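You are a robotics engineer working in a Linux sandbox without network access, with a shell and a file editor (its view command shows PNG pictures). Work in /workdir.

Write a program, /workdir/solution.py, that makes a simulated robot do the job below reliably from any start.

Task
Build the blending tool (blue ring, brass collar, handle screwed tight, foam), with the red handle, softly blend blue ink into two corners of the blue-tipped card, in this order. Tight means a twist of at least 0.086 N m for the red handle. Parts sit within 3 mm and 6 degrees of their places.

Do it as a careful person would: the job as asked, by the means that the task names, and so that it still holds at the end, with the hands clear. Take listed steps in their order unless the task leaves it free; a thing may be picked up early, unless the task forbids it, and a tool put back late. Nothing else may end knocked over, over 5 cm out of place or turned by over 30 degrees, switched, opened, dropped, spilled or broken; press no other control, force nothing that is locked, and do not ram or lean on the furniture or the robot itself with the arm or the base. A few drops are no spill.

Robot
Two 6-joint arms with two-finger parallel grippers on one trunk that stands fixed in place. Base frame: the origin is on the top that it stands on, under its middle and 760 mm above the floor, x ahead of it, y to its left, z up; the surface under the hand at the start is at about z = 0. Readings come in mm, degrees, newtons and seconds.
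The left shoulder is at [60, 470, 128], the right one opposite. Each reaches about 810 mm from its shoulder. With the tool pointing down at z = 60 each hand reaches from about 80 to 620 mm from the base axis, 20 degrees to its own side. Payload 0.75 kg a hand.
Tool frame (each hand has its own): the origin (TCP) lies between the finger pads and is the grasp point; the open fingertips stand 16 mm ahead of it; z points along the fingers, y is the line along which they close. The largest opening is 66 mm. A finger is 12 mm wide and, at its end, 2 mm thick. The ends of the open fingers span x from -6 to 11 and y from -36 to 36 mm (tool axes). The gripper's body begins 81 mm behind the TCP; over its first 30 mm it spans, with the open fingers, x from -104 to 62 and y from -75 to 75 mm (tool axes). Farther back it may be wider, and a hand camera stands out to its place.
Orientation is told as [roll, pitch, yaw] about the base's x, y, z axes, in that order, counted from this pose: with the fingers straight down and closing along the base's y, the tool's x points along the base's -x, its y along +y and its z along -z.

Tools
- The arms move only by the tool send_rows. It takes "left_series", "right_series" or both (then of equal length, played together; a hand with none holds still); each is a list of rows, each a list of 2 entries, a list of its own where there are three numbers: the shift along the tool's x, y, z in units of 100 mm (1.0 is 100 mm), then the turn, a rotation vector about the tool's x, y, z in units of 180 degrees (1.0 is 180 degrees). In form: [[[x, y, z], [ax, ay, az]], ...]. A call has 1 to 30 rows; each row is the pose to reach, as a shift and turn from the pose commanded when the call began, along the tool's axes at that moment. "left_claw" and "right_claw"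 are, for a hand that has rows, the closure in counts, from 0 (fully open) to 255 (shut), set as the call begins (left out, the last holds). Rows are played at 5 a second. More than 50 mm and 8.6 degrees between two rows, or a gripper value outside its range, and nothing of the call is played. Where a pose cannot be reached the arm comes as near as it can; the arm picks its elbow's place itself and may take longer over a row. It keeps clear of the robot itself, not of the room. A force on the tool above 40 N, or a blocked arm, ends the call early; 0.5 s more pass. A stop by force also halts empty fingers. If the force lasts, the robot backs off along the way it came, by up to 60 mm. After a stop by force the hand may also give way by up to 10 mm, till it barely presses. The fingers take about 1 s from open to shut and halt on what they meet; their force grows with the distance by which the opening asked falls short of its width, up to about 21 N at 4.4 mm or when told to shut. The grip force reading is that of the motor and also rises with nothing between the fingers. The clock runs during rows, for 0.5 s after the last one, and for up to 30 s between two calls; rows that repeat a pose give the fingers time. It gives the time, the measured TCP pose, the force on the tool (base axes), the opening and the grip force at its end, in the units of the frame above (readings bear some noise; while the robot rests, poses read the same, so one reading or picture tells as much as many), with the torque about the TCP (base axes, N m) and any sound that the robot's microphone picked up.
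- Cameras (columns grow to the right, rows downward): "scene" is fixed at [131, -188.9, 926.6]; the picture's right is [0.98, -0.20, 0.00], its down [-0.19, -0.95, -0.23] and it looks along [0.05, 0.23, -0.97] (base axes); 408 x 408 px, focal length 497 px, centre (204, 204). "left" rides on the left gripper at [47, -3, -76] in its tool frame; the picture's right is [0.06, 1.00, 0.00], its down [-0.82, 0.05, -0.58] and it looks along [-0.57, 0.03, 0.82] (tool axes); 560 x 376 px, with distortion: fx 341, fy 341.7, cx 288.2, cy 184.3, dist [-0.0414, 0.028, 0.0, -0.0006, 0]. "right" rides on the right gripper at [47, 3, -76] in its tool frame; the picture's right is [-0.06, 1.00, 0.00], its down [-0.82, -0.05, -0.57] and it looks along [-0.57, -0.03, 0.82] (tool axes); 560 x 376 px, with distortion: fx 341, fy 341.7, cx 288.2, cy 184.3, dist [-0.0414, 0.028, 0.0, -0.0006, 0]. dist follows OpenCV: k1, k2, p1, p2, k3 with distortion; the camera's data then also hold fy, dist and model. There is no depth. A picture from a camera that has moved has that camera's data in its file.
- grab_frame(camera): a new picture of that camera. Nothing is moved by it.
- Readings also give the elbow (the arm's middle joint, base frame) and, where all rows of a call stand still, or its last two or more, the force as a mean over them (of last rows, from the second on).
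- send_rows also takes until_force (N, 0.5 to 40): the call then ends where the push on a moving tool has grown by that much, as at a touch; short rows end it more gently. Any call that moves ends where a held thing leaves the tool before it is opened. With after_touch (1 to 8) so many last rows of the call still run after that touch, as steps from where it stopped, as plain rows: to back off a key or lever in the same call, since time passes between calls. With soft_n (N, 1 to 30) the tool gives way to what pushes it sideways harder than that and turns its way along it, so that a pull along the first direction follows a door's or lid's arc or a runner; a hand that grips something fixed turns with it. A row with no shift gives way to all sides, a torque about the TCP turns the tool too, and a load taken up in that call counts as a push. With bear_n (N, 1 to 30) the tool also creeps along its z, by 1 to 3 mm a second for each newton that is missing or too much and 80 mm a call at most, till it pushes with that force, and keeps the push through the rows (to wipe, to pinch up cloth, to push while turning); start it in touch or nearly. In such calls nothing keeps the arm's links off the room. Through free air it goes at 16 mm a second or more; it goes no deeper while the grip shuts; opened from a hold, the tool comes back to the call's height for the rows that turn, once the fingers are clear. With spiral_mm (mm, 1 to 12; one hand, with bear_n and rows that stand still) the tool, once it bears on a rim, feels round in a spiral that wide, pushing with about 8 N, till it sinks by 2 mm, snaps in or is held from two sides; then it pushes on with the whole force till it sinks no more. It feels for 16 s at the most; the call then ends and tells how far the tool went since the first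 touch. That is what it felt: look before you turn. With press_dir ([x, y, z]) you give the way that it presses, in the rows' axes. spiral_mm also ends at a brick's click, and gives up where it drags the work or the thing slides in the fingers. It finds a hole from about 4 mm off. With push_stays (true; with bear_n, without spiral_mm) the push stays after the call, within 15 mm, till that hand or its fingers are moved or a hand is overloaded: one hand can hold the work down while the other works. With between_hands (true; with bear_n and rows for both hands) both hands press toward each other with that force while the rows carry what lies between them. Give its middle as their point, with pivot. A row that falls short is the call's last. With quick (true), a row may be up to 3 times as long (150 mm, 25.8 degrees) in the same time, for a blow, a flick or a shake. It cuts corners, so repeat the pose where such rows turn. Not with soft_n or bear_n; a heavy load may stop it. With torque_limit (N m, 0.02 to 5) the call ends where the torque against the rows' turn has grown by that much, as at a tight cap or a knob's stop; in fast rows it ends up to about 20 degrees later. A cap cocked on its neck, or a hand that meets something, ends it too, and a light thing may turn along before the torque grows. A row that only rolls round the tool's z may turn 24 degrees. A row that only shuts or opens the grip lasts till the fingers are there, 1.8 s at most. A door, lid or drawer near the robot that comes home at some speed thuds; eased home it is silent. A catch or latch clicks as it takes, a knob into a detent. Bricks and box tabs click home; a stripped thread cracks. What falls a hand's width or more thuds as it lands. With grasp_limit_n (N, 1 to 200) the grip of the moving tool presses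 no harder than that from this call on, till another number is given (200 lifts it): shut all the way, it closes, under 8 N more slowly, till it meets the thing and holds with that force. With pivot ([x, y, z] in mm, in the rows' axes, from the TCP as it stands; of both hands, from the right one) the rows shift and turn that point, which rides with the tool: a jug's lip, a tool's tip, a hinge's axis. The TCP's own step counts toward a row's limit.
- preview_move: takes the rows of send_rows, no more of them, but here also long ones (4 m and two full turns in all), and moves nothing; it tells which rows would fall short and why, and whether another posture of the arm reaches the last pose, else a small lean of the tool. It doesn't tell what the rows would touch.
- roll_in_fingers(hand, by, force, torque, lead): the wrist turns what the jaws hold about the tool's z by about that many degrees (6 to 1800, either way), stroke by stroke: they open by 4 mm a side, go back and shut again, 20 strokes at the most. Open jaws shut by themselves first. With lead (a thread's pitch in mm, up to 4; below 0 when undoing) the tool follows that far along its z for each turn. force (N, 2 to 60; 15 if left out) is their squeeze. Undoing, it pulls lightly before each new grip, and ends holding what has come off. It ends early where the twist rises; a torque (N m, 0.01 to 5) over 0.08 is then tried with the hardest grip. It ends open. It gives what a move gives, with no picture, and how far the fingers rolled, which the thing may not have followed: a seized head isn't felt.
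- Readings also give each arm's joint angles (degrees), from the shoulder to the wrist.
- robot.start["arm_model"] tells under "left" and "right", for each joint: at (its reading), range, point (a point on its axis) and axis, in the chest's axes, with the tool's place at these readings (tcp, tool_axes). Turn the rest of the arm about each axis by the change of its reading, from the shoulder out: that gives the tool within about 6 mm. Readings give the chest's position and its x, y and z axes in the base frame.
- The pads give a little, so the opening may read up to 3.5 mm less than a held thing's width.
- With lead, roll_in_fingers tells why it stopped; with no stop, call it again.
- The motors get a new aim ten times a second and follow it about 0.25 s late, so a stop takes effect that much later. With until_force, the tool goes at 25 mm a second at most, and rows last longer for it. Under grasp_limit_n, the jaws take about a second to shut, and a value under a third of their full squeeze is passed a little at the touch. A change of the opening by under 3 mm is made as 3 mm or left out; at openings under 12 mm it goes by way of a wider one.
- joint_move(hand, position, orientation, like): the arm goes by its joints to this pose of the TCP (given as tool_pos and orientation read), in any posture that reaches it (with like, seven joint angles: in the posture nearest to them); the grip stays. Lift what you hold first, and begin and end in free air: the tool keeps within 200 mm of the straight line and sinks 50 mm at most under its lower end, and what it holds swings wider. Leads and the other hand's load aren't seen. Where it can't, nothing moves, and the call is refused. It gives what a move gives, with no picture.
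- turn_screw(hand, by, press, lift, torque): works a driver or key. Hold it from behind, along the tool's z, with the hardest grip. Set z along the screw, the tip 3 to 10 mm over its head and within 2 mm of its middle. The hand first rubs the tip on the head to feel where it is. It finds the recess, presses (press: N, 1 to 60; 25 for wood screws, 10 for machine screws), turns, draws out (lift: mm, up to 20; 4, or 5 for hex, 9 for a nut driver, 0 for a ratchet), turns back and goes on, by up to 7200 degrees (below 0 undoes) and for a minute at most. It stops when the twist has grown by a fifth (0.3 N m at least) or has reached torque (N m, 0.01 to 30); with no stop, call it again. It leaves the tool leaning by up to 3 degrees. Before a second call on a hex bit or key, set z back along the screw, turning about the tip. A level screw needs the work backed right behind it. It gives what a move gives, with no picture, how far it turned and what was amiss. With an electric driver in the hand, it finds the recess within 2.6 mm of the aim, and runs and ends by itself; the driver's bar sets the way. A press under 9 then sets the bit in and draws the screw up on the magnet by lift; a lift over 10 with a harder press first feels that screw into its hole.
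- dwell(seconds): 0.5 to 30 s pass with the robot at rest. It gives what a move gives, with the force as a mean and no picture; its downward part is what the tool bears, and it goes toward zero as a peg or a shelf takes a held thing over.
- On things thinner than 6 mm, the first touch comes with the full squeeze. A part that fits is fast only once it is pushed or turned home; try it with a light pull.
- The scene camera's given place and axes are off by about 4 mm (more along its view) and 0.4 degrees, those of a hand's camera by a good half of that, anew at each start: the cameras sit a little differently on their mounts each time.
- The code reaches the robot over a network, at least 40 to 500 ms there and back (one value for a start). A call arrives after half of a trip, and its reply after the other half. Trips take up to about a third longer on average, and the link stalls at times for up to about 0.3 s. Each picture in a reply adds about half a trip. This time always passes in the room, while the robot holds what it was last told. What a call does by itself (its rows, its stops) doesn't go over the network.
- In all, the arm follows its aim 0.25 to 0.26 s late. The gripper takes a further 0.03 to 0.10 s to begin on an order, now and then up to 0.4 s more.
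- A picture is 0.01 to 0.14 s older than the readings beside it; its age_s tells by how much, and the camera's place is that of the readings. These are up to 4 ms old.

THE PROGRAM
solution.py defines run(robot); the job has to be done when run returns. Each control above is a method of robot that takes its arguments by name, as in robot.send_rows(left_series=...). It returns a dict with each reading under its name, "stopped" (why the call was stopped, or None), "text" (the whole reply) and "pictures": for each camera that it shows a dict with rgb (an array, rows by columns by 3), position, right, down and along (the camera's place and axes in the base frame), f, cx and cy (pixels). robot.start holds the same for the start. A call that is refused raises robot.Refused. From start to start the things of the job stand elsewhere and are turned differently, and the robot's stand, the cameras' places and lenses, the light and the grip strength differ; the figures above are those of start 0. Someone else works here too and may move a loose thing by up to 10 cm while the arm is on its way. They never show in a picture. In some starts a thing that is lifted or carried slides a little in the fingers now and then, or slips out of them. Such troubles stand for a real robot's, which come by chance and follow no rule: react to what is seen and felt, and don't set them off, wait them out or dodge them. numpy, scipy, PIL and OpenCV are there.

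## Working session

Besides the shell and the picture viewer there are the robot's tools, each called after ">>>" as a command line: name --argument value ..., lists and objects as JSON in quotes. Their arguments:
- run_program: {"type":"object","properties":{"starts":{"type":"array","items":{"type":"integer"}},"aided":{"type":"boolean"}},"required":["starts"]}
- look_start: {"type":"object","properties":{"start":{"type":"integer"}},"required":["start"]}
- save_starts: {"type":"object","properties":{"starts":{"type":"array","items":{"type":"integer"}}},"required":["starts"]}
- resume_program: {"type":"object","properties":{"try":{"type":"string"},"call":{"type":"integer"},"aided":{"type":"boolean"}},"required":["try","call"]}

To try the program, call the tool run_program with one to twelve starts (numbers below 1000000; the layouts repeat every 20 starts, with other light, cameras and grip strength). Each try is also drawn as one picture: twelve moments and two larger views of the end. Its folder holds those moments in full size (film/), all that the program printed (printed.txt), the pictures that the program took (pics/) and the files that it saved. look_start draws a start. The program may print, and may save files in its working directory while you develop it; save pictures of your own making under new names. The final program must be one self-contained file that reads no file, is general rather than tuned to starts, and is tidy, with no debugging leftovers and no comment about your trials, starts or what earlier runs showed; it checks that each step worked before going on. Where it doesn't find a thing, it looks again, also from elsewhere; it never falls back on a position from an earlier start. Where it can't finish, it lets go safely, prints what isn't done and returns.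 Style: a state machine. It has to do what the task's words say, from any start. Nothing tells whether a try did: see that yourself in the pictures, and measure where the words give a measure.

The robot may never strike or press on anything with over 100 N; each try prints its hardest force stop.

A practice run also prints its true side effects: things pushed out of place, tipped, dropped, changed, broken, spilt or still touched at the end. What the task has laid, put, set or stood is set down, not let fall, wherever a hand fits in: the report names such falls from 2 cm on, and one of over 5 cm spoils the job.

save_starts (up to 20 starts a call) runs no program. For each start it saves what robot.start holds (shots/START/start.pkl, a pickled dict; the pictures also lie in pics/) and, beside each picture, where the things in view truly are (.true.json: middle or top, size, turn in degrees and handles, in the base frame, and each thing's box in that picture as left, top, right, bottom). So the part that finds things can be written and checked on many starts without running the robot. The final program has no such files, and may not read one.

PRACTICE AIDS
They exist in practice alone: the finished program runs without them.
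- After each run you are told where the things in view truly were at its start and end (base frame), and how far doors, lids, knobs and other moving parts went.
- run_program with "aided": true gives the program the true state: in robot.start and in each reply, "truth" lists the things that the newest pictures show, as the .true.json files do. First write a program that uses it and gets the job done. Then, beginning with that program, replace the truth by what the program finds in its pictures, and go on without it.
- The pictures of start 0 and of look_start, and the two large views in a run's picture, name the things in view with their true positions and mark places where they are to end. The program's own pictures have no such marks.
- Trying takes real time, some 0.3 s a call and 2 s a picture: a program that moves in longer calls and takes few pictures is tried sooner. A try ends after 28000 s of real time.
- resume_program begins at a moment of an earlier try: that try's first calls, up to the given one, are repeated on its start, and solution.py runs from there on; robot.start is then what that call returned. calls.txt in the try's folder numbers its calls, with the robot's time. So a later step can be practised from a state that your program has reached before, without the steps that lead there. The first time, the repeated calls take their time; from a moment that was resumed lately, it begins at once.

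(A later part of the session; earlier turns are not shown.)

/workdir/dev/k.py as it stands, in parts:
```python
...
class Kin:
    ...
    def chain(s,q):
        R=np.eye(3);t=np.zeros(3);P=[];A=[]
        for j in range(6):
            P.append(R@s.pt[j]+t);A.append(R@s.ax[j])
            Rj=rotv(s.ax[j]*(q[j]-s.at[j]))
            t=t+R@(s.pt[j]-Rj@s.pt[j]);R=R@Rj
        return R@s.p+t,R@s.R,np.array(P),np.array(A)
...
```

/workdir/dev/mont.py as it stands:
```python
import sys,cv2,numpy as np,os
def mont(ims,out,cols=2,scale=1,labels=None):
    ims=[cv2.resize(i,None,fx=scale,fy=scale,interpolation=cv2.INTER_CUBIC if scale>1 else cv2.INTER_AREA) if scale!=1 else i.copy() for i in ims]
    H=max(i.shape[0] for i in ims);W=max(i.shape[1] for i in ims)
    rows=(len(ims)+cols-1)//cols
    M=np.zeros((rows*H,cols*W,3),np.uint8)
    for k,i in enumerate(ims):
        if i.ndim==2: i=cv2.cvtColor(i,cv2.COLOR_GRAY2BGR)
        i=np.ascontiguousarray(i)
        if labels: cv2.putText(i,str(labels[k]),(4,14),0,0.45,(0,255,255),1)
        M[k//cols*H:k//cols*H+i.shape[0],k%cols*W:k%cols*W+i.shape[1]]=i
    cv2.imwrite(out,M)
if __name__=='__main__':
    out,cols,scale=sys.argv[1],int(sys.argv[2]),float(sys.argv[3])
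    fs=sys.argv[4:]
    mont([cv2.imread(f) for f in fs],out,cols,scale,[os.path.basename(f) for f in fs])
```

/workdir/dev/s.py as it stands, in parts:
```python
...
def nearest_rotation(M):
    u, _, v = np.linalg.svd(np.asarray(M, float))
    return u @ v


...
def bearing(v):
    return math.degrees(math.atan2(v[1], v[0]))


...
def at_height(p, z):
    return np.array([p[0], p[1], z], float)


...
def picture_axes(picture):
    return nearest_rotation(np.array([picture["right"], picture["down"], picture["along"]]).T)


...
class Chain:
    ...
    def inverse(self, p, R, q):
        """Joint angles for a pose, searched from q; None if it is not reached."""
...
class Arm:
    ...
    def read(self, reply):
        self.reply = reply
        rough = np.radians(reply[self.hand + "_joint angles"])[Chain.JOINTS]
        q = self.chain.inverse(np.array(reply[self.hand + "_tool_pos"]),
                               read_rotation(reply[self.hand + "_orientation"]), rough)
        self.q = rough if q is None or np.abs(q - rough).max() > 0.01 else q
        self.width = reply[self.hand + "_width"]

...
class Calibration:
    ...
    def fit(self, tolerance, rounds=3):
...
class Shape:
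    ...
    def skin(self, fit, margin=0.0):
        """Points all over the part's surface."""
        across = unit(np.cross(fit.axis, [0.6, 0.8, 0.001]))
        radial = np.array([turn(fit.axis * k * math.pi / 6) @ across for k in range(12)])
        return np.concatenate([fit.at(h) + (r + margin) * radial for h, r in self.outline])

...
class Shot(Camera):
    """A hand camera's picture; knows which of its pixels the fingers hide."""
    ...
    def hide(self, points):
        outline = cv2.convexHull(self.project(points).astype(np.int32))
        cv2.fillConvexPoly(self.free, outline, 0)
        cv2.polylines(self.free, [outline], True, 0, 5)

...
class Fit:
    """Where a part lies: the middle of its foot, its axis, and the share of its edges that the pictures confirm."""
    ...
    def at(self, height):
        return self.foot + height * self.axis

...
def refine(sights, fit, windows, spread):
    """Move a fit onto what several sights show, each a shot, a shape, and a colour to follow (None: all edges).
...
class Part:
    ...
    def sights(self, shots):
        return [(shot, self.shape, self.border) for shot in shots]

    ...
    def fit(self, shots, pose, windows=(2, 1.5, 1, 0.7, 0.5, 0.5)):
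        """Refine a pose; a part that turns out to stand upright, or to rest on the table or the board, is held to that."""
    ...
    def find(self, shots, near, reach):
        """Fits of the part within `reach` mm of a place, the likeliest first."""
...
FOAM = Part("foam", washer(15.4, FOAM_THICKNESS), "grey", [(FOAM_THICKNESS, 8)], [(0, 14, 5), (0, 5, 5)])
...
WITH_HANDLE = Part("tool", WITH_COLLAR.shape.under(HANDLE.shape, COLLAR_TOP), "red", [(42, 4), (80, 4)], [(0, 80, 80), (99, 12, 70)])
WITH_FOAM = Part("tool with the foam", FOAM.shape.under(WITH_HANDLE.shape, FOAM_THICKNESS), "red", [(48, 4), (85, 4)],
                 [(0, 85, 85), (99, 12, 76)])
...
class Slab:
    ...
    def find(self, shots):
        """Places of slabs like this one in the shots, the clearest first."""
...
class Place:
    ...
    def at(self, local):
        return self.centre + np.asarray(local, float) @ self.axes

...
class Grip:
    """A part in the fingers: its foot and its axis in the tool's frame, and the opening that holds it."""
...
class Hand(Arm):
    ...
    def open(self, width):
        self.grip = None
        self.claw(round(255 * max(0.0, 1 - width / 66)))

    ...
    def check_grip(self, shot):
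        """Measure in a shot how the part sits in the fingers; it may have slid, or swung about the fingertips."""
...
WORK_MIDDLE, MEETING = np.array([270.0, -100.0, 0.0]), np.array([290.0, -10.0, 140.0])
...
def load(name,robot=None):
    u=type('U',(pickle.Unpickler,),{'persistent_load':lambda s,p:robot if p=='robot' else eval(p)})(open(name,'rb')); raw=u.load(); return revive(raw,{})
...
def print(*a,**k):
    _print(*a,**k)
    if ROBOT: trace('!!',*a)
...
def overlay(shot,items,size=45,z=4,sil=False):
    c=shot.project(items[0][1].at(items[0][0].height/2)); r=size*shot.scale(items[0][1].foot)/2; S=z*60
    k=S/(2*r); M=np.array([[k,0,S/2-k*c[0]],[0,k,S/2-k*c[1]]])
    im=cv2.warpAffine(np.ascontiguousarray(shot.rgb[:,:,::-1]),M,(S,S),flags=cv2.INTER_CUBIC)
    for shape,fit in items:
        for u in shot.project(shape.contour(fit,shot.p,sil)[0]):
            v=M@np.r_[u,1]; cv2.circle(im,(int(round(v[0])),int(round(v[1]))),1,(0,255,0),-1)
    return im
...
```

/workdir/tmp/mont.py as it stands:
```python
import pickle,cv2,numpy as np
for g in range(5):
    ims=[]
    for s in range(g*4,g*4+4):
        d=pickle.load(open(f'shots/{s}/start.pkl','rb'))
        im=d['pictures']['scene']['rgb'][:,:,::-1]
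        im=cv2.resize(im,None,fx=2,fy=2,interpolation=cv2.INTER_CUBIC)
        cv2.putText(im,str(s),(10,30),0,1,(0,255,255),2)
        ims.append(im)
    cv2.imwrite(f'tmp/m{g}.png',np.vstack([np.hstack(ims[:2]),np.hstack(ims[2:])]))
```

```bash
cd /workdir; sed -n '/== TIGHTEN/,$p' runs/056_start112/trace.txt | cut -c1-420; echo; sed -n '/== TIGHTEN/,$p' runs/056_start106/trace.txt | cut -c1-420
```

```text
== TIGHTEN call 250 t447 p49 head[201,-94,22]t0y-58 ring[201,-94,23]t0y133 llar[200,-94,31]t0y-157 ndle[201,-94,63]t0y24 disc[278,-174,12]t180y-90
examine [194.41 -92.05  45.5 ] [('tool', ([194.85, -91.61,  -0.01]), 0, 0.78)] #22
grasp tool right (([193.85, -91.61,  53.99]), ([ 0.,  0., -1.]), 34)
last look tool [ 0.35  0.27 -0.01] 0.77 #23
homing 0 0.78 0.51
at [-0.73 -0.08  0.51]
width 16.50
stayed 0.22
grip tool [ 2.41  0.   54.29] [-0.01 -0.   -1.  ] (([ 2.22,  0.  , 54.85]), ([-0.01, -0.  , -1.  ]), 0.66) (([ 2.07,  0.01, 55.27]), ([-0.01, -0.  , -1.  ]), 0.66) (([ 1.81,  0.18, 54.48]), ([ 0.01, -0.  , -1.  ]), 0.73) 16.50 #24
[ 0.01  0.05 -0.01  0.04  0.06  0.08 -0.01  0.1   0.08  0.07 -0.03  0.11 -0.01 -0.02  0.04]
head seen [ 0.71 -0.33  1.43] [ 1.   -0.01  0.  ] 0.69 #25
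head held [ 0.54 -0.77  0.46] 29.80
[0.   0.09 0.03 0.05 0.02 0.02 0.05 0.05 0.07 0.07 0.11 0.12 0.1  0.17 0.21]
twist 0.11 16.20 29.80
[0.13 0.23 0.2  0.19 0.28]
twist 0.18 16.20 29.80
!! The handle is tight: its twist rose by 0.18 N m.
grip tool [ 1.81  0.18 54.48] [ 0.01 -0.   -1.  ] (([ 4.67,  0.18, 54.71]), ([ 0.01, -0.  , -1.  ]), 0.59) (([ 4.61,  0.18, 54.88]), ([ 0.01, -0.  , -1.  ]), 0.59) (([ 5.02,  0.09, 55.7 ]), ([-0.01, -0.  , -1.  ]), 0.64) 16.20 #26
put tool -0.01 [ 362.16 -176.21   55.75] [ 0.01  0.01 -1.  ] tilt 0.00
sunk [ 1.5   1.18 -0.36]
== INSPECT call 331 t561 p57 head[368,-182,22]t0y-154 ring[367,-182,23]t0y37 llar[367,-182,31]t0y107 ndle[368,-182,63]t0y-153 disc[278,-174,12]t180y-90
examine [ 361.49 -178.75   45.11] [('tool', ([ 361.58, -178.79,   -0.01]), 0, 0.74), ('tool with the foam', ([ 361.65, -178.69,   -0.  ]), 0, 0.47)] #27
== FOAM call 336 t568 p59 head[368,-182,22]t0y-154 ring[367,-182,23]t0y37 llar[367,-182,31]t0y107 ndle[368,-182,63]t0y-153 disc[278,-174,12]t180y-90
examine [ 272.45 -171.17   11.8 ] [('foam', ([ 272.44, -171.1 ,    9.  ]), 0, 0.9)] #28
grasp tool right (([ 361.58, -177.79,   53.99]), ([ 0.,  0., -1.]), 34)
last look tool [ 0.02 -0.04 -0.01] 0.80 #29
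homing 0 1.17 0.51
at [ 0.55 -1.    0.51]
width 16.50
grip tool [ 0.36  0.   54.22] [-0.  0. -1.] (([ 0.28,  0.09, 54.86]), ([-0.,  0., -1.]), 0.6) (([ 0.1 ,  0.08, 55.26]), ([-0.,  0., -1.]), 0.61) (([-0.27, -0.22, 54.89]), ([ 0.01,  0.01, -1.  ]), 0.64) 16.50 #30
foam seen [ 0.13  0.2  -0.  ] 0.85 #31
homing 0 0.41 2.00
over foam [-0.04  0.59  2.  ]
foam touch [ 0.18  0.13 -0.32]
put tool with the foam -0.11 [299.96 -19.01  60.48] [-0.   -0.02 -1.  ] tilt 0.00
sunk [ 1.15  2.19 -0.26]
== INSPECT call 372 t629 p63 head[307,-21,28]t0y-124 ring[307,-21,29]t0y67 llar[307,-21,37]t0y137 ndle[307,-21,69]t0y-123 disc[308,-21,3]t180y-71
examine [301.23 -17.77  48.04] [('tool', ([301.47, -18.26,  -0.  ]), 0, 0.48), ('tool with the foam', ([301.49, -18.05,   0.  ]), 0, 0.78)] #32
== HAND_OVER call 377 t636 p65 head[307,-21,28]t0y-124 ring[307,-21,29]t0y67 llar[307,-21,37]t0y137 ndle[307,-21,69]t0y-123 disc[308,-21,3]t180y-71
ABORT

== TIGHTEN call 276 t547 p56 head[266,-53,22]t0y22 ring[266,-53,23]t0y145 llar[265,-53,31]t0y36 ndle[266,-53,63]t0y-37 disc[278,-124,12]t180y-90
examine [268.4  -56.37  45.5 ] [('tool', ([268.34, -56.32,  -0.  ]), 0, 0.8)] #26
grasp tool right (([267.34, -56.33,  54.  ]), ([ 0.,  0., -1.]), 34)
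last look tool [ 0.22 -0.29 -0.  ] 0.81 #27
homing 0 0.23 -0.44
at [-0.17 -0.24 -0.44]
width 16.40
stayed 0.28
grip tool [ 0.95  0.   53.15] [ 0. -0. -1.] (([ 0.77,  0.26, 53.72]), ([ 0.,  0., -1.]), 0.68) (([ 0.72,  0.26, 53.83]), ([ 0.,  0., -1.]), 0.68) (([ 0.54,  0.2 , 52.6 ]), ([ 0.02,  0.  , -1.  ]), 0.72) 16.40 #28
[ 0.01  0.06 -0.07  0.03  0.02  0.   -0.   -0.02  0.01  0.08 -0.05  0.01  0.08  0.03  0.03]
head seen [ 0.57 -0.82  1.5 ] [1.   0.   0.02] 0.67 #29
head held [ 2.28 -0.39  0.79] 29.60
[ 0.03 -0.02 -0.   -0.03 -0.03 -0.01  0.04 -0.02 -0.03 -0.03  0.04  0.02  0.15  0.03  0.03]
twist 0.04 16.40 29.60
[0.13 0.08 0.2  0.1  0.14 0.18 0.14 0.14 0.15 0.06 0.14 0.05 0.09 0.2  0.24]
twist 0.14 16.60 29.60
[0.16 0.1  0.1  0.02 0.12 0.07 0.16 0.2  0.13 0.1  0.01 0.   0.17 0.23 0.15]
twist 0.13 16.60 29.60
!! The handle is tight: its twist rose by 0.13 N m.
grip tool [ 0.54  0.2  52.6 ] [ 0.02  0.   -1.  ] (([ 2.69,  0.48, 52.57]), ([ 0.02,  0.  , -1.  ]), 0.33) (([ 2.87,  0.23, 62.26]), ([ 0.02,  0.  , -1.  ]), 0.41) (([ 1.58,  0.08, 57.68]), ([ 0.05,  0.01, -1.  ]), 0.44) 16.40 #30
put tool -0.02 [284.3  -38.33  57.52] [-0.05 -0.02 -1.  ] tilt 0.00
sunk [0.7  0.77 0.64]
== INSPECT call 384 t708 p64 head[275,-39,22]t0y-58 ring[274,-40,23]t0y64 llar[274,-40,31]t0y-44 ndle[275,-39,63]t0y146 disc[278,-124,12]t180y-90
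examine [280.62 -39.16  46.16] [('tool', ([277.27, -42.16,  -0.01]), 0, 0.73), ('tool with the foam', ([277.43, -42.07,  -0.  ]), 0, 0.47)] #31
== FOAM call 389 t717 p66 head[275,-39,22]t0y-58 ring[274,-40,23]t0y64 llar[274,-40,31]t0y-44 ndle[275,-39,63]t0y146 disc[278,-124,12]t180y-90
examine [ 280.02 -126.86   11.8 ] [('foam', ([ 280.07, -126.85,    9.  ]), 0, 0.91)] #32
grasp tool right (([278.14, -41.66,  53.99]), ([ 0.,  0., -1.]), 34)
last look tool [-0.23  0.09 -0.  ] 0.72 #33
homing 0 0.64 -0.10
at [-0.47 -0.46 -0.1 ]
width 16.40
grip tool [ 0.85  0.   53.63] [-0. -0. -1.] (([ 0.62,  0.28, 54.1 ]), ([-0., -0., -1.]), 0.63) (([ 0.58,  0.27, 54.2 ]), ([-0., -0., -1.]), 0.64) (([ 0.28,  0.46, 53.71]), ([ 0.01, -0.  , -1.  ]), 0.66) 16.40 #34
foam seen [-0.17  0.22  0.  ] 0.83 #35
homing 0 0.54 2.19
over foam [-0.17  0.28  2.19]
foam touch [ 0.11 -0.11 -1.56]
put tool with the foam -0.01 [280.63 -19.85  59.31] [-0.   -0.01 -1.  ] tilt 0.00
sunk [ 0.26  0.32 -0.97]
== INSPECT call 424 t784 p70 head[277,-18,28]t0y-62 ring[276,-19,29]t0y60 llar[276,-18,37]t0y-49 ndle[277,-18,69]t0y142 disc[277,-18,3]t180y-88
examine [280.29 -19.68  47.33] [('tool', ([279.91, -20.81,  -0.  ]), 0, 0.49), ('tool with the foam', ([280.11, -20.85,  -0.  ]), 0, 0.78)] #36
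== HAND_OVER call 429 t792 p72 head[277,-18,28]t0y-62 ring[276,-19,29]t0y60 llar[276,-18,37]t0y-49 ndle[277,-18,69]t0y142 disc[277,-18,3]t180y-88
ABORT
```

```bash
cd /workdir; ls runs/055_start112/pics | grep png | tr '\n' ' ' | cut -c1-1500; echo; cat runs/055_start112/pics/386_right.json; cat src/40_fit.py
```

```text
000_left.png 000_right.png 000_scene.png 004_right.png 006_right.png 009_right.png 013_right.png 017_right.png 020_right.png 022_right.png 025_right.png 027_right.png 030_right.png 032_right.png 035_right.png 041_left.png 043_left.png 046_left.png 050_left.png 054_left.png 057_left.png 059_left.png 062_left.png 064_left.png 067_left.png 069_left.png 073_right.png 076_right.png 078_right.png 080_right.png 084_right.png 094_right.png 1012_left.png 1015_left.png 1050_left.png 1052_left.png 1089_left.png 1091_left.png 1093_left.png 1095_left.png 1123_left.png 1125_left.png 1163_left.png 1165_left.png 118_right.png 1200_left.png 1202_left.png 1204_left.png 1206_left.png 121_right.png 1235_left.png 1237_left.png 123_right.png 125_right.png 1274_left.png 1277_left.png 129_right.png 1312_left.png 1314_left.png 1316_left.png 1318_left.png 1347_left.png 1349_left.png 1383_left.png 1385_left.png 139_right.png 1421_left.png 1423_left.png 1425_left.png 1427_left.png 1455_left.png 1457_left.png 1491_left.png 1493_left.png 1528_left.png 1530_left.png 1532_left.png 1534_left.png 1564_left.png 1566_left.png 1598_left.png 1600_left.png 1636_left.png 1638_left.png 1640_left.png 1642_left.png 164_right.png 1669_left.png 166_right.png 1671_left.png 168_right.png 1704_left.png 1706_left.png 171_right.png 1741_left.png 1743_left.png 1745_left.png 1747_left.png 174_right.png 1775_left.png 1777_left.png 1810_left.png 1812_left.png 182_right.png 1847_left.png 1849_left.png 1851_left.png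 1853_left.png 

{"position": [230.1, -175.4, 187.4], "right": [-0.1485, 0.9888, 0.0154], "down": [0.7985, 0.1107, 0.5918], "along": [0.5834, 0.1002, -0.806], "f": 341.0, "cx": 288.2, "cy": 184.3, "fy": 341.7, "dist": [-0.0414, 0.028, 0.0, -0.0006, 0], "model": "radial", "age_s": 0.029}
# ---------------------------------------------------------------- fitting turned parts to pictures

# Brightness, red over green and green over blue, as logarithms and counted from the table's.
COLOURS = {"table": ((-0.75, 0.31), (-0.16, 0.45), (-0.25, 0.17)), "felt": ((-0.3, 0.6), (-0.5, -0.31), (-0.19, -0.02)),
           "blue": ((-0.8, 1.0), (-0.65, -0.15), (-1.3, -0.42)), "brass": ((-1.2, 1.2), (-0.25, 0.25), (0.3, 1.6)),
           "wood": ((0.27, 0.95), (-0.15, 0.02), (-0.01, 0.2)), "red": ((-1.2, 0.6), (0.5, 2.0), (-0.4, 0.2)),
           "grey": ((-0.8, -0.05), (-0.3, -0.15), (-0.32, -0.15)), "black": ((-2.5, -0.35), (-0.4, -0.1), (-0.45, -0.09)),
           "white": ((0.6, 2.0), (-0.45, -0.1), (-0.8, -0.04))}
FINGER = ((17.5, (-4.5, 9.5), (-0.5, 3.5)), (-8, (-14, 15), (0, 16)), (-35, (-25, 20), (0, 28)), (-55, (-25, 20), (0, 36)))


class Shape:
    """A turned part: its outline from foot to top, and the circles that show as edges, as (height, radius)."""

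    def __init__(self, outline, rims):
        self.outline, self.rims = np.array(outline, float), rims
        self.radius, self.height = self.outline[:, 1].max(), self.outline[-1, 0]

    def pierced(self, points, ways, axis):
        """Which rays, from points counted from the foot, run through the part."""
        spots = points[:, None] + np.geomspace(1.0, 90.0, 22)[:, None] * ways[:, None]
        h = spots @ axis
        r = np.sqrt(np.maximum((spots ** 2).sum(-1) - h * h, 0))
        below, above = (np.interp(h + d, *self.outline.T, left=0, right=0) for d in (-0.15, 0.15))
        return (r < np.minimum(below, above) - 0.2).any(1)

    def contour(self, fit, eye, silhouette=False):
        """Points of the edges seen from the eye, the way each runs, and the way out of the part."""
        axis, view = fit.axis, eye - fit.foot
        across = view - (view @ axis) * axis
        reach = max(norm(across), 1e-6)
        e1 = across / reach if reach > 1e-6 else unit(np.cross(axis, [0.6, 0.8, 0]))
        e2 = np.cross(axis, e1)
        points, runs, outs = [], [], []

        def circle(count):
            phi = (np.arange(count) + 0.5) * 2 * math.pi / count
            return np.outer(np.cos(phi), e1) + np.outer(np.sin(phi), e2)

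        for height, radius in self.rims:
            radial = circle(36 if radius > 5 else 12)
            points.append(height * axis + radius * radial)
            runs.append(np.cross(axis, radial))
            outs.append(radial + (axis if height > self.outline[0, 0] else -axis))
        below = None
        for (h0, r0), (h1, r1) in zip(self.outline[:-1], self.outline[1:]):
            length = math.hypot(h1 - h0, r1 - r0) + 1e-9
            n_radial, n_axial = (h1 - h0) / length, (r0 - r1) / length
            if below and n_axial > below[1] and (h0, r0) not in self.rims:
                radial = circle(24)
                corner = h0 * axis + r0 * radial
                facing = [((view - corner) * (a * radial + b * axis)).sum(1) > 0 for a, b in (below, (n_radial, n_axial))]
                edge = facing[0] != facing[1]
                points.append(corner[edge])
                runs.append(np.cross(axis, radial[edge]))
                outs.append(radial[edge])
            below = n_radial, n_axial
            count = max(1, round(length / 2.5)) if n_radial > 0.1 else 0
            for t in (np.arange(count) + 0.5) / max(count, 1):
                h, r = h0 + t * (h1 - h0), r0 + t * (r1 - r0)
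                cos = (r * n_radial - n_axial * (view @ axis - h)) / (n_radial * reach)
                if abs(cos) < 0.98:
                    radial = cos * e1 + np.outer([1, -1], math.sqrt(1 - cos * cos) * e2)
                    normal = n_radial * radial + n_axial * axis
                    points.append(h * axis + r * radial)
                    runs.append(np.cross(normal, (view - points[-1]) / norm(view)))
                    outs.append(normal)
        points, runs, outs = np.concatenate(points), np.concatenate(runs), np.concatenate(outs)
        ways = (view - points) / np.linalg.norm(view - points, axis=1, keepdims=True)
        seen = ~self.pierced(points, ways, axis)
        if silhouette:
            seen &= ~self.pierced(points, -ways, axis)
        return fit.foot + points[seen], runs[seen], outs[seen]

    def skin(self, fit, margin=0.0):
        """Points all over the part's surface."""
        across = unit(np.cross(fit.axis, [0.6, 0.8, 0.001]))
        radial = np.array([turn(fit.axis * k * math.pi / 6) @ across for k in range(12)])
        return np.concatenate([fit.at(h) + (r + margin) * radial for h, r in self.outline])

    def distance(self, fit, points):
        """The least distance of the points from the part, below 0 if one lies inside."""
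        d = points - fit.foot
        h = d @ fit.axis
        r = np.sqrt(np.maximum((d * d).sum(1) - h * h, 0))
        return min(gap_of(r - max(r0, r1), np.maximum(h0 - h, h - h1)).min()
                   for (h0, r0), (h1, r1) in zip(self.outline[:-1], self.outline[1:]) if h1 > h0)

    def raised(self, height):
        return Shape(self.outline + [height, 0], [(h + height, r) for h, r in self.rims])

    def under(self, other, seat):
        """The shape of this part with another one sitting on it at the height `seat`."""
        top = seat + other.height
        outline = [p for p in self.outline if p[0] < seat] + [(seat, self.outline[self.outline[:, 0] == seat, 1].max())]
        outline += list(other.raised(seat).outline)
        if self.height > top:
            outline += [(top, np.interp(top, *self.outline.T))] + [p for p in self.outline if p[0] > top]
        return Shape(outline, self.rims + other.raised(seat).rims)


def washer(radius, height, hole=0.0):
    holes = [(0, hole), (height, hole)] if hole else []
    return Shape([(0, radius), (height, radius)], [(0, radius), (height, radius)] + holes)


class Shot(Camera):
    """A hand camera's picture; knows which of its pixels the fingers hide."""

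    def __init__(self, picture, arm, q, width):
        super().__init__(picture, *arm.camera_pose(q))
        self.tool, self.width = arm.pose(q), width
        self.prepare()

    def prepare(self):
        self.image = blur(self.rgb.astype(np.float32), 0.7)
        self.colour = (log_colour(self.image) - table_colour(self.rgb)).astype(np.float32)
        self.free = np.ones(self.rgb.shape[:2], np.float32)
        self.maps = {}
        p, R = self.tool
        for side in (-1, 1):
            self.hide([p + R @ (x, side * (self.width / 2 + y), z) for z, xs, ys in FINGER for x in xs for y in ys])

    def hide(self, points):
        outline = cv2.convexHull(self.project(points).astype(np.int32))
        cv2.fillConvexPoly(self.free, outline, 0)
        cv2.polylines(self.free, [outline], True, 0, 5)

    def unmasked(self):
        shot = copy.copy(self)
        shot.free = np.ones_like(self.free)
        return shot

    def shows(self, points):
        uv = self.project(np.atleast_2d(points))
        return self.inside(uv, 3) & (sample(self.free, uv) > 0.5)

    def likeness(self, colour):
        """For each pixel, from 0 to 1, how well it has that colour."""
        if colour not in self.maps:
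            low, high = np.float32(COLOURS[colour]).T
            inside = np.minimum(self.colour - low, high - self.colour) / np.float32([0.2, 0.06, 0.08])
            self.maps[colour] = np.clip(0.5 + inside, 0, 1).min(-1)
            if colour == "red":
                self.maps[colour] = np.clip((self.image[..., 0] - self.image[..., 1]) / (0.45 * self.image.sum(-1) + 5), 0, 1)
        return self.maps[colour]


class Fit:
    """Where a part lies: the middle of its foot, its axis, and the share of its edges that the pictures confirm."""

    def __init__(self, foot, axis=UP, support=0.0):
        self.foot, self.axis, self.support = np.array(foot, float), unit(axis), support

    def at(self, height):
        return self.foot + height * self.axis

    @property
    def tilt(self):
        return angle_between(self.axis, UP * (1 if self.axis[2] >= 0 else -1))


def outline_in(shot, shape, fit, silhouette):
    """The contour's points, their pixels, and the way out of the part in the picture."""
    points, runs, outs = shape.contour(fit, shot.p, silhouette)
    uv = shot.project(points)
    along = shot.project(points + 0.1 * runs) - uv
    normal = np.stack([along[:, 1], -along[:, 0]], -1) / (np.linalg.norm(along, axis=1, keepdims=True) + 1e-9)
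    return points, uv, normal * np.where(((shot.project(points + 0.1 * outs) - uv) * normal).sum(1) < 0, -1, 1)[:, None]


def edge_offsets(shot, uv, normal, window, colour):
    """How many pixels off each contour point the picture's edge lies, and how clear that edge is."""
    steps = np.arange(-window - 1.5, window + 1.6, 0.5)
    lines = uv[:, None] + steps[:, None] * normal[:, None]
    if colour:
        profile = sample(shot.likeness(colour), lines)
        slope = np.maximum(profile[:, :-2] - profile[:, 2:], 0) / 0.1
    else:
        profile = sample(shot.image, lines)
        slope = np.linalg.norm(profile[:, 2:] - profile[:, :-2], axis=-1) / (6 + 0.01 * profile[:, 1:-1].sum(-1))
    slope *= sample(shot.free, lines)[:, 1:-1]
    steps = steps[1:-1]
    peaks = (slope[:, 1:-1] >= slope[:, :-2]) & (slope[:, 1:-1] > slope[:, 2:])
    best = 1 + np.argmax(peaks * np.sqrt(slope[:, 1:-1]) * np.exp(-0.7 * (steps[1:-1] / window) ** 2), axis=1)
    k = np.arange(len(best))
    offset = steps[best] + 0.5 * np.clip(peak_offset(slope[k, best - 1], slope[k, best], slope[k, best + 1]), -1, 1)
    return offset, np.clip(slope[k, best] - 0.3, 0, 1) * peaks[k, best - 1]


def refine(sights, fit, windows, spread):
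    """Move a fit onto what several sights show, each a shot, a shape, and a colour to follow (None: all edges).

    `windows` are the search widths of the rounds (mm); `spread` is how far the fit may stray
    from the start: sideways and in height (mm), and in tilt (degrees).
    """
    start, fit = fit, Fit(fit.foot, fit.axis)
    prior = 1 / np.array([spread[0], spread[0], spread[1]] + [math.radians(spread[2])] * 3) ** 2
    for window in windows:
        H = np.diag(prior)
        g = prior * np.r_[start.foot - fit.foot, np.cross(fit.axis, start.axis)]
        agree, seen, total = 0.0, 0, 0
        for shot, shape, colour in sights:
            points, uv, normal = outline_in(shot, shape, fit, bool(colour))
            shown = shot.shows(points)
            seen, total = seen + shown.sum(), total + len(points)
            if not shown.any():
                continue
            points, uv, normal = points[shown], uv[shown], normal[shown]
            pixels = max(2.0, window * shot.scale(fit.foot))
            offset, strength = edge_offsets(shot, uv, normal, pixels, colour)
            shift = np.stack([((shot.project(points + 0.1 * e) - uv) * normal).sum(1) * 10 for e in np.eye(3)], -1)
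            J = np.c_[shift, np.cross(points - fit.foot, shift)]
            weight = strength / (1 + (offset / (0.35 * pixels)) ** 2) / max(1.0, 0.3 * pixels) ** 2
            H, g = H + J.T @ (J * weight[:, None]), g + J.T @ (weight * offset)
            agree += (strength * np.exp(-0.5 * (offset / (0.5 + 0.25 * shot.scale(fit.foot))) ** 2)).sum()
        step = np.linalg.solve(H, g)
        fit = Fit(fit.foot + step[:3], turn(step[3:]) @ fit.axis, agree / max(seen, 0.5 * total, 1))
    return fit


def best_fit(sights, starts, spread):
    """The best of the fits that grow from several starts."""
    fits = [refine(sights, start, (2, 1.5, 1, 0.7, 0.5), spread) for start in starts]
    return max(fits, key=lambda fit: fit.support)


def scan(shots, shape, fit, reach, colour=None):
    """Slide a fit sideways, by up to `reach` mm, to where its contour lies best on the pictures' edges."""
    step = 2.0 if colour else 1.0
    ticks = np.arange(-(reach // step), reach // step + 1) * step
    shifts = np.array([(x, y, 0.0) for x in ticks for y in ticks if math.hypot(x, y) <= reach])
    score = np.zeros(len(shifts))
    for shot in shots:
        points, _, normal = outline_in(shot, shape, fit, bool(colour))
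        spots = shot.project(points + shifts[:, None])
        if colour:
            inner, outer = (sample(shot.likeness(colour), spots + side * 2 * shot.scale(fit.foot) * normal) for side in (-1, 1))
            slope = inner - outer
        else:
            inner, outer = (sample(shot.image, spots + side * 1.2 * normal) for side in (-1, 1))
            slope = np.linalg.norm(outer - inner, axis=-1) / (12 + 0.02 * (outer + inner).sum(-1))
        score += (np.minimum(slope, 1) * sample(shot.free, spots) * shot.inside(spots, 2)).mean(1) / len(shots)
    return Fit(fit.foot + shifts[np.argmax(score)], fit.axis, score.max())
```

```bash
cd /workdir && cat src/45_parts.py src/70_grasp.py; sed -n 1,60p src/30_calib.py
```

```text
# ---------------------------------------------------------------- the parts, and finding them

class Part:
    """A thing to look for.

    `patches` are circles on it (height, radius) that show its colour. Each of `rests` is a way to
    lie: its tilt, and the level of the coloured spot over the table and over the part's foot.
    """

    def __init__(self, name, shape, colour, patches, rests):
        self.name, self.shape, self.colour, self.patches, self.rests = name, shape, colour, patches, rests
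        self.levels = sorted({level for _, level, _ in rests})
        self.border = colour if name == "red handle" else None

    def sights(self, shots):
        return [(shot, self.shape, self.border) for shot in shots]

    def held_sights(self, shot):
        """What shows of the part between the fingers: its edges beyond them, and all of a handle's outline."""
        if self.colour != "red":
            return self.sights([shot])
        handle = (shot.unmasked(), HANDLE.shape.raised(self.shape.height - HANDLE.shape.height), "red")
        return [handle] + self.sights([shot]) * (self is not HANDLE)

    def middle(self, fit):
        return fit.at(self.shape.height / 2)

    def poses(self, spot):
        for tilt, level, height in self.rests:
            if level == spot[2]:
                turns = [0] if not tilt else range(0, 360, 15 if self.shape.height > 30 else 45)
                for yaw in turns:
                    axis = math.cos(math.radians(tilt)) * UP + math.sin(math.radians(tilt)) * heading(yaw)
                    yield Fit(spot - height * axis, axis)

    def tint(self, shots, fit):
        """How well the part's colour shows where the fit puts it; glare may spoil it in some of the shots."""
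        points, shares = Shape(self.patches, []).skin(fit), []
        for shot in shots:
            uv, shown = shot.project(points), shot.shows(points)
            glare = (sample(shot.image, uv)[:, :2].min(1) > 225) * 0.6 * (self.colour == "brass")
            if shown.mean() > 0.33:
                shares.append(np.maximum(sample(shot.likeness(self.colour), uv), glare)[shown].mean())
        return (max(shares) + np.mean(shares)) / 2 if shares else 0.0

    def fit(self, shots, pose, windows=(2, 1.5, 1, 0.7, 0.5, 0.5)):
        """Refine a pose; a part that turns out to stand upright, or to rest on the table or the board, is held to that."""
        sights = self.sights(shots)
        fit = refine(sights, pose, windows, (6, 6, 25 if pose.tilt > 1 else 0.01))
        if pose.tilt > 1 and fit.tilt < 9:
            fit = refine(sights, Fit(self.middle(fit) - UP * self.shape.height / 2), windows[-3:], (3, 3, 0.01))
        axis = unit(at_height(fit.axis, 0.01)) if self is HANDLE and fit.tilt > 86 else fit.axis
        resting = Fit(self.middle(fit) - axis * self.shape.height / 2, axis)
        lowest = self.shape.skin(resting)[:, 2].min()
        drop = min(lowest, lowest - BOARD_TOP, key=abs)
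        if abs(drop) > 3.0:
            return fit
        resting = refine(sights, Fit(resting.foot - drop * UP, axis), windows[-4:], (3, 0.02, 0.01))
        return resting if resting.support > fit.support - (0.2 if fit.tilt < 1 else 0.07) else fit

    def merit(self, shots, fit):
        lowest = self.shape.skin(fit)[:, 2].min()
        tint = min(1.0, self.tint(shots, fit) / (0.4 if self.colour == "brass" else 0.75))
        afloat = self in STACKS and min(abs(lowest), abs(lowest - BOARD_TOP)) > 2.2
        return (fit.support * (0.3 + 0.7 * tint ** 2) * (0.95 if fit.tilt > 1 else 1.0) * (0.7 if afloat else 1.0)
                * (lowest > -3.0))

    def spots(self, shots, near, reach):
        """Places where the part's colour shows in a patch of about its size."""
        found = []
        for level in self.levels:
            share = top_view(shots, self.colour, level)[0]
            sigma = 0.6 * self.shape.radius / CELL
            score = (blur(share, sigma) - blur(share, 2.5 * sigma)) * (np.linalg.norm(GRID - near[:2], axis=-1) < reach)
            peaks = (score == cv2.dilate(score, np.ones((13, 13)))) & (score > 0.06)
            found += [(score[y, x], at_height(GRID[y, x], level)) for y, x in np.argwhere(peaks)]
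        return [spot for _, spot in sorted(found, key=lambda entry: -entry[0])[:6]]

    def find(self, shots, near, reach):
        """Fits of the part within `reach` mm of a place, the likeliest first."""
        fits = []
        for spot in self.spots(shots, near, reach) + [at_height(near, level) for level in self.levels]:
            views = sorted((shot for shot in shots if shot.shows(spot)[0]), key=lambda shot: norm(shot.p - spot))[:3]
            poses = [scan(views, self.shape, pose, 12 if self.border else 7, self.border) for pose in self.poses(spot)]
            for pose in sorted(poses, key=lambda pose: -pose.support - 0.1 * (pose.tilt < 1))[:4] if views else []:
                fit = self.fit(views, pose)
                fits.append(Fit(fit.foot, fit.axis, self.merit(views, fit) * (1.0 if len(views) > 1 else 0.8)))
        return sorted(fits, key=lambda fit: -fit.support)


def top_view(shots, colour, level):
    """The share of the shots in which each cell of a level has that colour, and how many show it."""
    points = np.dstack([GRID, np.full(GRID_SHAPE, level)])
    total, count = np.zeros((2,) + GRID_SHAPE, np.float32)
    for shot in shots:
        uv = shot.project(points)
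        shown = shot.inside(uv, 2) * sample(shot.free, uv) * (np.linalg.norm(points - shot.p, axis=-1) < 2.2 * shot.p[2])
        total, count = total + shown * sample(shot.likeness(colour), uv), count + shown
    return (total / np.maximum(count, 1)).astype(np.float32), count


HEAD_TOP, RING_TOP, COLLAR_TOP, STUD_TOP, FOAM_THICKNESS, BOARD_TOP = 19.0, 27.0, 35.0, 43.0, 5.6, 9.0
HEAD_SHAPE = Shape([(0, 15.4), (18, 15.6), (19, 14.4), (19, 2.5), (42, 2.5), (43, 1.6)], [(0, 15.4), (18, 15.6), (43, 1.6)])
HANDLE_SHAPE = Shape([(0, 8.5), (5, 8.5), (9, 8.8), (11.5, 8.5), (15, 7.2), (19, 6.5), (23, 6.4), (28, 6.8), (34, 7.75),
                      (40, 8.5), (45, 8.95), (50, 8.55), (53.5, 7.1), (55.3, 5), (56, 2)], [(0, 8.5)])

RING = Part("blue ring", washer(12.5, 8, 2.7), "blue", [(4, 7)], [(0, 11, 7), (35, 11, 4), (90, 11, 4)])
COLLAR = Part("brass collar", washer(9.5, 8, 2.6), "brass", [(4, 4.5)], [(0, 9, 7), (35, 9, 4), (90, 9, 4)])
HANDLE = Part("red handle", HANDLE_SHAPE, "red", [(4, 4), (22, 3), (45, 4)], [(90, 12, 36), (0, 45, 45)])
FOAM = Part("foam", washer(15.4, FOAM_THICKNESS), "grey", [(FOAM_THICKNESS, 8)], [(0, 14, 5), (0, 5, 5)])
HEAD = Part("wooden head", HEAD_SHAPE, "wood", [(19, 10)], [(0, 19, 19)])
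WITH_RING = Part("head with the ring", HEAD.shape.under(RING.shape, HEAD_TOP), "blue", [(27, 7)], [(0, 27, 27)])
WITH_COLLAR = Part("head with the collar", WITH_RING.shape.under(COLLAR.shape, RING_TOP), "brass", [(35, 6.5)], [(0, 35, 35)])
WITH_HANDLE = Part("tool", WITH_COLLAR.shape.under(HANDLE.shape, COLLAR_TOP), "red", [(42, 4), (80, 4)], [(0, 80, 80), (99, 12, 70)])
WITH_FOAM = Part("tool with the foam", FOAM.shape.under(WITH_HANDLE.shape, FOAM_THICKNESS), "red", [(48, 4), (85, 4)],
                 [(0, 85, 85), (99, 12, 76)])
STACKS = [HEAD, WITH_RING, WITH_COLLAR, WITH_HANDLE, WITH_FOAM]


# ---------------------------------------------------------------- ways to grasp the parts

def disc_grasps(part, fit):
    """Grasps across a level diameter, with the fingers as nearly along the axis as there is room for."""
    axis = fit.axis if fit.axis[2] >= 0 else -fit.axis
    middle, on_rim = fit.at(min(part.shape.height, HEAD_TOP) / 2), fit.tilt > 60
    if fit.tilt < 1:
        ways = [(0.0, tool_pose(yaw)) for yaw in range(0, 360, 15)]
    else:
        leans = [0.0] if on_rim else np.linspace(min(fit.tilt, 42), 0, 4)
        ways = [((leans[0] - lean) / 2, tool_pose(bearing(axis) + 90 * (1 + side), side * lean))
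                for lean in leans for side in (-1, 1)]
    points = [(0, 3, 13.5), (8, 3, 14.5)]
    if on_rim:
        points = [(abs(x - 2.5) + 2 * (z - 11), x, z) for x in (-1, 1, 2.5, 4, 6) for z in (11, 13)]
    for cost, R in ways:
        for more, x, z in points:
            for play in (14, 8):
                yield cost + more + 14 - play, middle - R @ [x, 0, z], R, 2 * part.shape.radius + play


def lying_grasps(part, fit):
    """Slanting grasps on the lying handle or tool, from which the wrist can stand it up, and plumb ones to move it."""
    point = fit.at(43.0 if part is HANDLE else part.shape.height - HANDLE.shape.height + 8)
    rise = math.degrees(math.asin(fit.axis[2]))
    for side, most, leans in ((-1, 68, (20, 25, 30, 35, 40)), (1, 48, (30, 36, 42, 47))):
        for lean in leans:
            left = 90 - lean - rise
            for askew in (0, -9, 9) if left <= most else ():
                R = tool_pose(bearing(fit.axis) + 90 * (1 + side) + askew, side * lean)
                for depth in (9.5, 11.0):
                    cost = abs(askew) + max(0, left + 8 - most) + 4 * (depth - 9.5) + 3 * (side > 0)
                    yield cost, point - R @ [3, 0, depth], R, 34
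    for yaw in (0, 180):
        R = tool_pose(bearing(fit.axis) + yaw)
        for height in (0, 2.5, 5):
            for width in (34, 28):
                yield 74 - width + height, point - R @ [3, 0, 8 + height], R, width


def ferrule_point(part, fit, R):
    """Where the tool goes for its fingertips to hold the upright handle just above its foot."""
    return fit.at(part.shape.height - HANDLE.shape.height + 19.0) - R[:, 0]


def upright_grasps(part, fit):
    for yaw in range(0, 360, 30):
        R = tool_pose(yaw)
        yield 0.0, ferrule_point(part, fit, R), R, 34

# ---------------------------------------------------------------- calibration on the table's grain

CELL, GRID_ORIGIN, GRID_SHAPE = 1.5, np.array([20.0, -480.0]), (720, 380)
GRID = GRID_ORIGIN + CELL * np.dstack(np.mgrid[:GRID_SHAPE[0], :GRID_SHAPE[1]][::-1])


def table_colour(rgb):
    """Median log colour of the bare top: brightness, red over green, green over blue."""
    c = log_colour(blur(rgb.astype(np.float32), 1.0))[::3, ::3].reshape(-1, 3)
    brown = (c[:, 0] > 3.7) & (c[:, 0] < 5.2) & (c[:, 1] > 0.05) & (c[:, 1] < 0.55) & (np.abs(c[:, 2] - 0.22) < 0.28)
    return np.median(c[brown], 0) if brown.sum() > 50 else np.array([4.5, 0.25, 0.2])


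def log_colour(rgb):
    g = np.log(rgb + 4.0)
    return np.stack([g.mean(-1), g[..., 0] - g[..., 1], g[..., 1] - g[..., 2]], -1)


class Grain:
    """The bare table top in one picture, seen from above and reduced to its fine pattern."""

    def __init__(self, camera):
        self.camera = camera
        points = np.dstack([GRID, np.zeros(GRID_SHAPE)])
        self.pattern = np.zeros(GRID_SHAPE + (3,), np.float32)
        self.bare = np.zeros(GRID_SHAPE, np.float32)
        ys, xs = np.nonzero(self.shown(points[::8, ::8])[0])
        if len(ys):
            part = np.s_[max(8 * ys.min() - 8, 0):8 * ys.max() + 8, max(8 * xs.min() - 8, 0):8 * xs.max() + 8]
            self.pattern[part], self.bare[part] = self.extract(points[part])

    def shown(self, points):
        d = points - self.camera.p
        distance = np.linalg.norm(d, axis=-1)
        uv = self.camera.project(points)
        steep = (d @ self.camera.R[:, 2] > 0.4 * distance) & (self.camera.p[2] > 0.42 * distance)
        return self.camera.inside(uv, 3) & steep, uv, distance

    def extract(self, points):
        shown, uv, distance = self.shown(points)
        image = self.camera.rgb.astype(np.float32)
        top, pixels = sample(image, uv), CELL * self.camera.K[0, 0] / distance
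        for limit, sigma in ((1.5, 0.9), (3.0, 1.8)):
            top = np.where((pixels > limit)[..., None], sample(blur(image, sigma), uv), top)
        colour = log_colour(top).astype(np.float32)
        smooth = blur(colour, 0.8)
        bare = shown & (np.abs(smooth - table_colour(self.camera.rgb)) < [0.5, 0.15, 0.16]).all(-1)
        weight = bare.astype(np.float32)
        bare &= np.abs(smooth[..., 0] - blur(smooth[..., 0] * weight, 10) / (blur(weight, 10) + 1e-3)) < 0.25
        weight = cv2.erode(bare.astype(np.float32), np.ones((5, 5)))
        colour *= weight[..., None] * np.float32([1.0, 1.5, 1.2])
        fine, coarse = (blur(colour, s) / (blur(weight, s)[..., None] + 1e-3) for s in (1.1, 4.0))
        pattern = (fine - coarse) * weight[..., None]
        power = blur((pattern ** 2).sum(-1), 8) / (blur(weight, 8) + 1e-3)
        return pattern / np.sqrt(power + 1e-5)[..., None], weight

    def match(self, other, half, reach, most=90):
        """Pairs of table points, in this view and the other, that show the same patch of grain."""
        n, pairs = half + reach, []
```

```bash
cd /workdir && ls runs/055_start112/pics | grep png | grep -E '^[0-9]{3}_' | tr '\n' ' ' | cut -c500-1500; echo; cat dev/v.py dev/viz.py | head -70; cat > tmp/t21.py <<'EOF'
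import sys,json
sys.path.insert(0,'dev')
from s import *
from PIL import Image
n,T,job=load('runs/056_start112/ck336.pkl')
def shot(run,name,width):
    hand=job.left if 'left' in name else job.right
    pic=json.load(open(f'runs/{run}/pics/{name}.json')); pic['rgb']=np.array(Image.open(f'runs/{run}/pics/{name}.png').convert('RGB'))
    Rc=picture_axes(pic); R=Rc@hand.mount[1].T; p=np.array(pic['position'])-R@hand.mount[0]
    q=None
    for q5 in (0,1.5,-1.5,2.8,-2.8):
        away=at_height(p-200*R[:,2]-hand.shoulder,0)
        q0=np.array([math.radians(bearing(away))*hand.chain.axes[0][2],0,1.57,0,1.57,q5])
        q=hand.chain.inverse(p,nearest_rotation(R),q0)
        if q is not None and q[4]>0 and q[2]>0: break
    return Shot(pic,hand,q,width)
EOF
```

```text
ht.png 139_right.png 164_right.png 166_right.png 168_right.png 171_right.png 174_right.png 182_right.png 198_right.png 200_right.png 204_right.png 216_right.png 234_right.png 249_right.png 264_right.png 279_right.png 293_right.png 295_right.png 299_right.png 306_right.png 307_right.png 328_left.png 330_left.png 354_right.png 369_right.png 371_right.png 373_right.png 376_right.png 379_right.png 386_right.png 407_right.png 409_right.png 415_left.png 422_left.png 425_left.png 427_left.png 456_left.png 459_left.png 491_left.png 493_left.png 531_left.png 533_left.png 535_left.png 538_left.png 566_left.png 568_left.png 606_left.png 608_left.png 645_left.png 647_left.png 649_left.png 651_left.png 681_left.png 683_left.png 721_left.png 723_left.png 759_left.png 761_left.png 763_left.png 765_left.png 792_left.png 794_left.png 831_left.png 833_left.png 869_left.png 871_left.png 873_left.png 875_left.png 902_left.png 904_left.png 941_left.png 943_left.png 978_left.png 980_left.png 982_left.png 984

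# usage: python dev/v.py run idx[,idx..] [size]
import sys; sys.path.insert(0,'/workdir/dev')
from s import *
import glob
run=glob.glob(f'/workdir/runs/{sys.argv[1]}*')[0]
L=load(run+'/log.pkl'); size=float(sys.argv[3]) if len(sys.argv)>3 else 0
ims=[];lab=[]
for k in map(int,sys.argv[2].split(',')):
    line,(shots,part,fit)=L[k]
    for s in (shots if isinstance(shots,list) else [shots]):
        if isinstance(part,Slab):
            im=np.ascontiguousarray(s.rgb[:,:,::-1]); cv2.polylines(im,[s.project(fit.at(CORNERS*part.half)).astype(np.int32)],True,(0,255,0),1); ims.append(im)
        elif size<0: ims.append(np.ascontiguousarray(s.rgb[:,:,::-1]))
        else: ims.append(overlay(s,[(part.shape,fit)],size or max(45,part.shape.height*1.3),5))
        lab.append(f'#{k}')
mont(ims,'/workdir/tmp/v.png',min(len(ims),4 if ims[0].shape[1]<400 else 2),1,lab)
from mont import mont
def overlay(shot,items,size=45,z=4,sil=False):
    c=shot.project(items[0][1].at(items[0][0].height/2)); r=size*shot.scale(items[0][1].foot)/2; S=z*60
    k=S/(2*r); M=np.array([[k,0,S/2-k*c[0]],[0,k,S/2-k*c[1]]])
    im=cv2.warpAffine(np.ascontiguousarray(shot.rgb[:,:,::-1]),M,(S,S),flags=cv2.INTER_CUBIC)
    for shape,fit in items:
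        for u in shot.project(shape.contour(fit,shot.p,sil)[0]):
            v=M@np.r_[u,1]; cv2.circle(im,(int(round(v[0])),int(round(v[1]))),1,(0,255,0),-1)
    return im
def replay(run,ncal=8):
    import pickle
    L=pickle.load(open(f'runs/{run}/log.pkl','rb'))
    class Rb: start=L[0][2]
    arms=[Arm(Rb,'left'),Arm(Rb,'right')]; A=dict(left=arms[0],right=arms[1]); V={'left':[],'right':[]}; T={}; cal=None
    for n,kw,o in L:
        for t in o.get('truth',[]): T.setdefault(t['name'],t)
        if 'left_tool_pos' in o:
            for a in arms:a.read(o)
        if n=='start': continue
        for c,p in o.get('pictures',{}).items():
            if c=='scene': cal=cal or Calibration(arms,p)
            else: v=View(p,A[c],A[c].q.copy()); v.width=A[c].width; V[c].append(v)
    return L,A,V,T,cal
def scatter(x,y,c=None,title='',S=340):
    im=np.full((S,S,3),255,np.uint8); x0,x1,y0,y1=x.min(),x.max(),y.min(),y.max(); f=lambda a,b:(int(10+(a-x0)/(x1-x0)*(S-20)),int(S-10-(b-y0)/(y1-y0)*(S-30)))
    cv2.line(im,f(x0,0),f(x1,0),(200,200,200)); cv2.line(im,f(0,y0),f(0,y1),(200,200,200))
    for k in range(len(x)): cv2.circle(im,f(x[k],y[k]),2,(0,0,0) if c is None else c[k],-1)
    cv2.putText(im,'%s x%.2f..%.2f y%.2f..%.2f'%(title,x0,x1,y0,y1),(4,12),0,.42,(0,0,0)); return im

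def _hit(self, uv, z):
    d = self.ray(uv)
    return self.p + d * ((z - self.p[2]) / np.minimum(d[..., 2], -1e-3))[..., None]
Camera.hit=_hit

def _ray(self, uv):
    uv = np.asarray(uv, float)
    flat = cv2.undistortPoints(uv.reshape(-1, 1, 2), self.K, self.dist).reshape(-1, 2)
    return (np.c_[flat, np.ones(len(flat))] @ self.R.T).reshape(uv.shape[:-1] + (3,))
Camera.ray=_ray
```

```bash
cd /workdir && cat > tmp/t22.py <<'EOF'
exec(open('tmp/t21.py').read())
os.environ['TRACE']='1'
hand=job.right
ims=[]
s=shot('055_start112','386_right',16.5)
hand.width=16.5
p,R=s.tool
print('tool',p,R[:,2],bearing(R[:,0]))
hand.grip=Grip(WITH_HANDLE,Fit(p+R@[1,0,54],-R[:,2]),s.tool,16.5)
hand.check_grip(s)
g=hand.grip; f=g.fit(*s.tool); print(g.foot,g.axis,f.foot,f.axis)
ims.append(overlay(s,[(WITH_HANDLE.shape,f)],70,9))
s.hide(g.part.shape.skin(f,1.0))
d=refine(FOAM.sights([s]),Fit([272.4,-171.1,9]),(3, 2, 1.5, 1, 0.7, 0.5),(1,0.05,0.01)); print('foam',d.foot,d.support)
ims.append(overlay(s,[(FOAM.shape,d)],70,9))
for name in('376_right','379_right'):
    s=shot('055_start112',name,34); print(name,s.tool[0],bearing(s.tool[1][:,0]))
ss=[shot('055_start112',n,66) for n in('371_right','373_right','376_right')]
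ss=[shot('055_start112',n,34) for n in('407_right','409_right')]
f=WITH_FOAM.find(ss,MEETING,200)[0]; print(f.foot,f.axis,f.support)
ft=refine([(s,WITH_HANDLE.shape,None) for s in ss],Fit(f.at(5.6)),(3,2,1.5,1,.7,.5,.5),(3,3,10)); print('tool',ft.foot,ft.axis,ft.support)
for s in ss: ims.append(overlay(s,[(WITH_HANDLE.shape,ft)],110,9))
mont(ims,'tmp/v.png',2,1,['']*4)
EOF
python tmp/t22.py
```

```text
tool [ 273.91 -171.12  109.33] [ 0. -0. -1.] -168.90398691016904
grip tool [ 1.  0. 54.] [-0.  0. -1.] (([ 1.42,  0.04, 53.43]), ([-0.,  0., -1.]), 0.27) (([ 0.19,  0.4 , 72.9 ]), ([ 0., -0., -1.]), 0.45) (([-0.42,  0.86, 73.74]), ([ 0.01, -0.01, -1.  ]), 0.49) 16.50
[-0.42  0.86 73.74] [ 0.01 -0.01 -1.  ] [ 274.34 -170.39   35.59] [-0.01 -0.01  1.  ]
foam [ 272.7 -171.8    9. ] 0.7506720571664007
376_right [ 250.43 -173.55   78.45] 179.95879053598446
379_right [ 362.36 -180.62  114.7 ] -179.92648942337874
[299.03 -21.51   0.  ] [ 0. -0.  1.] 0.5267730807925675
tool [297.52 -21.81   6.33] [0.04 0.01 1.  ] 0.5853550592093867
```

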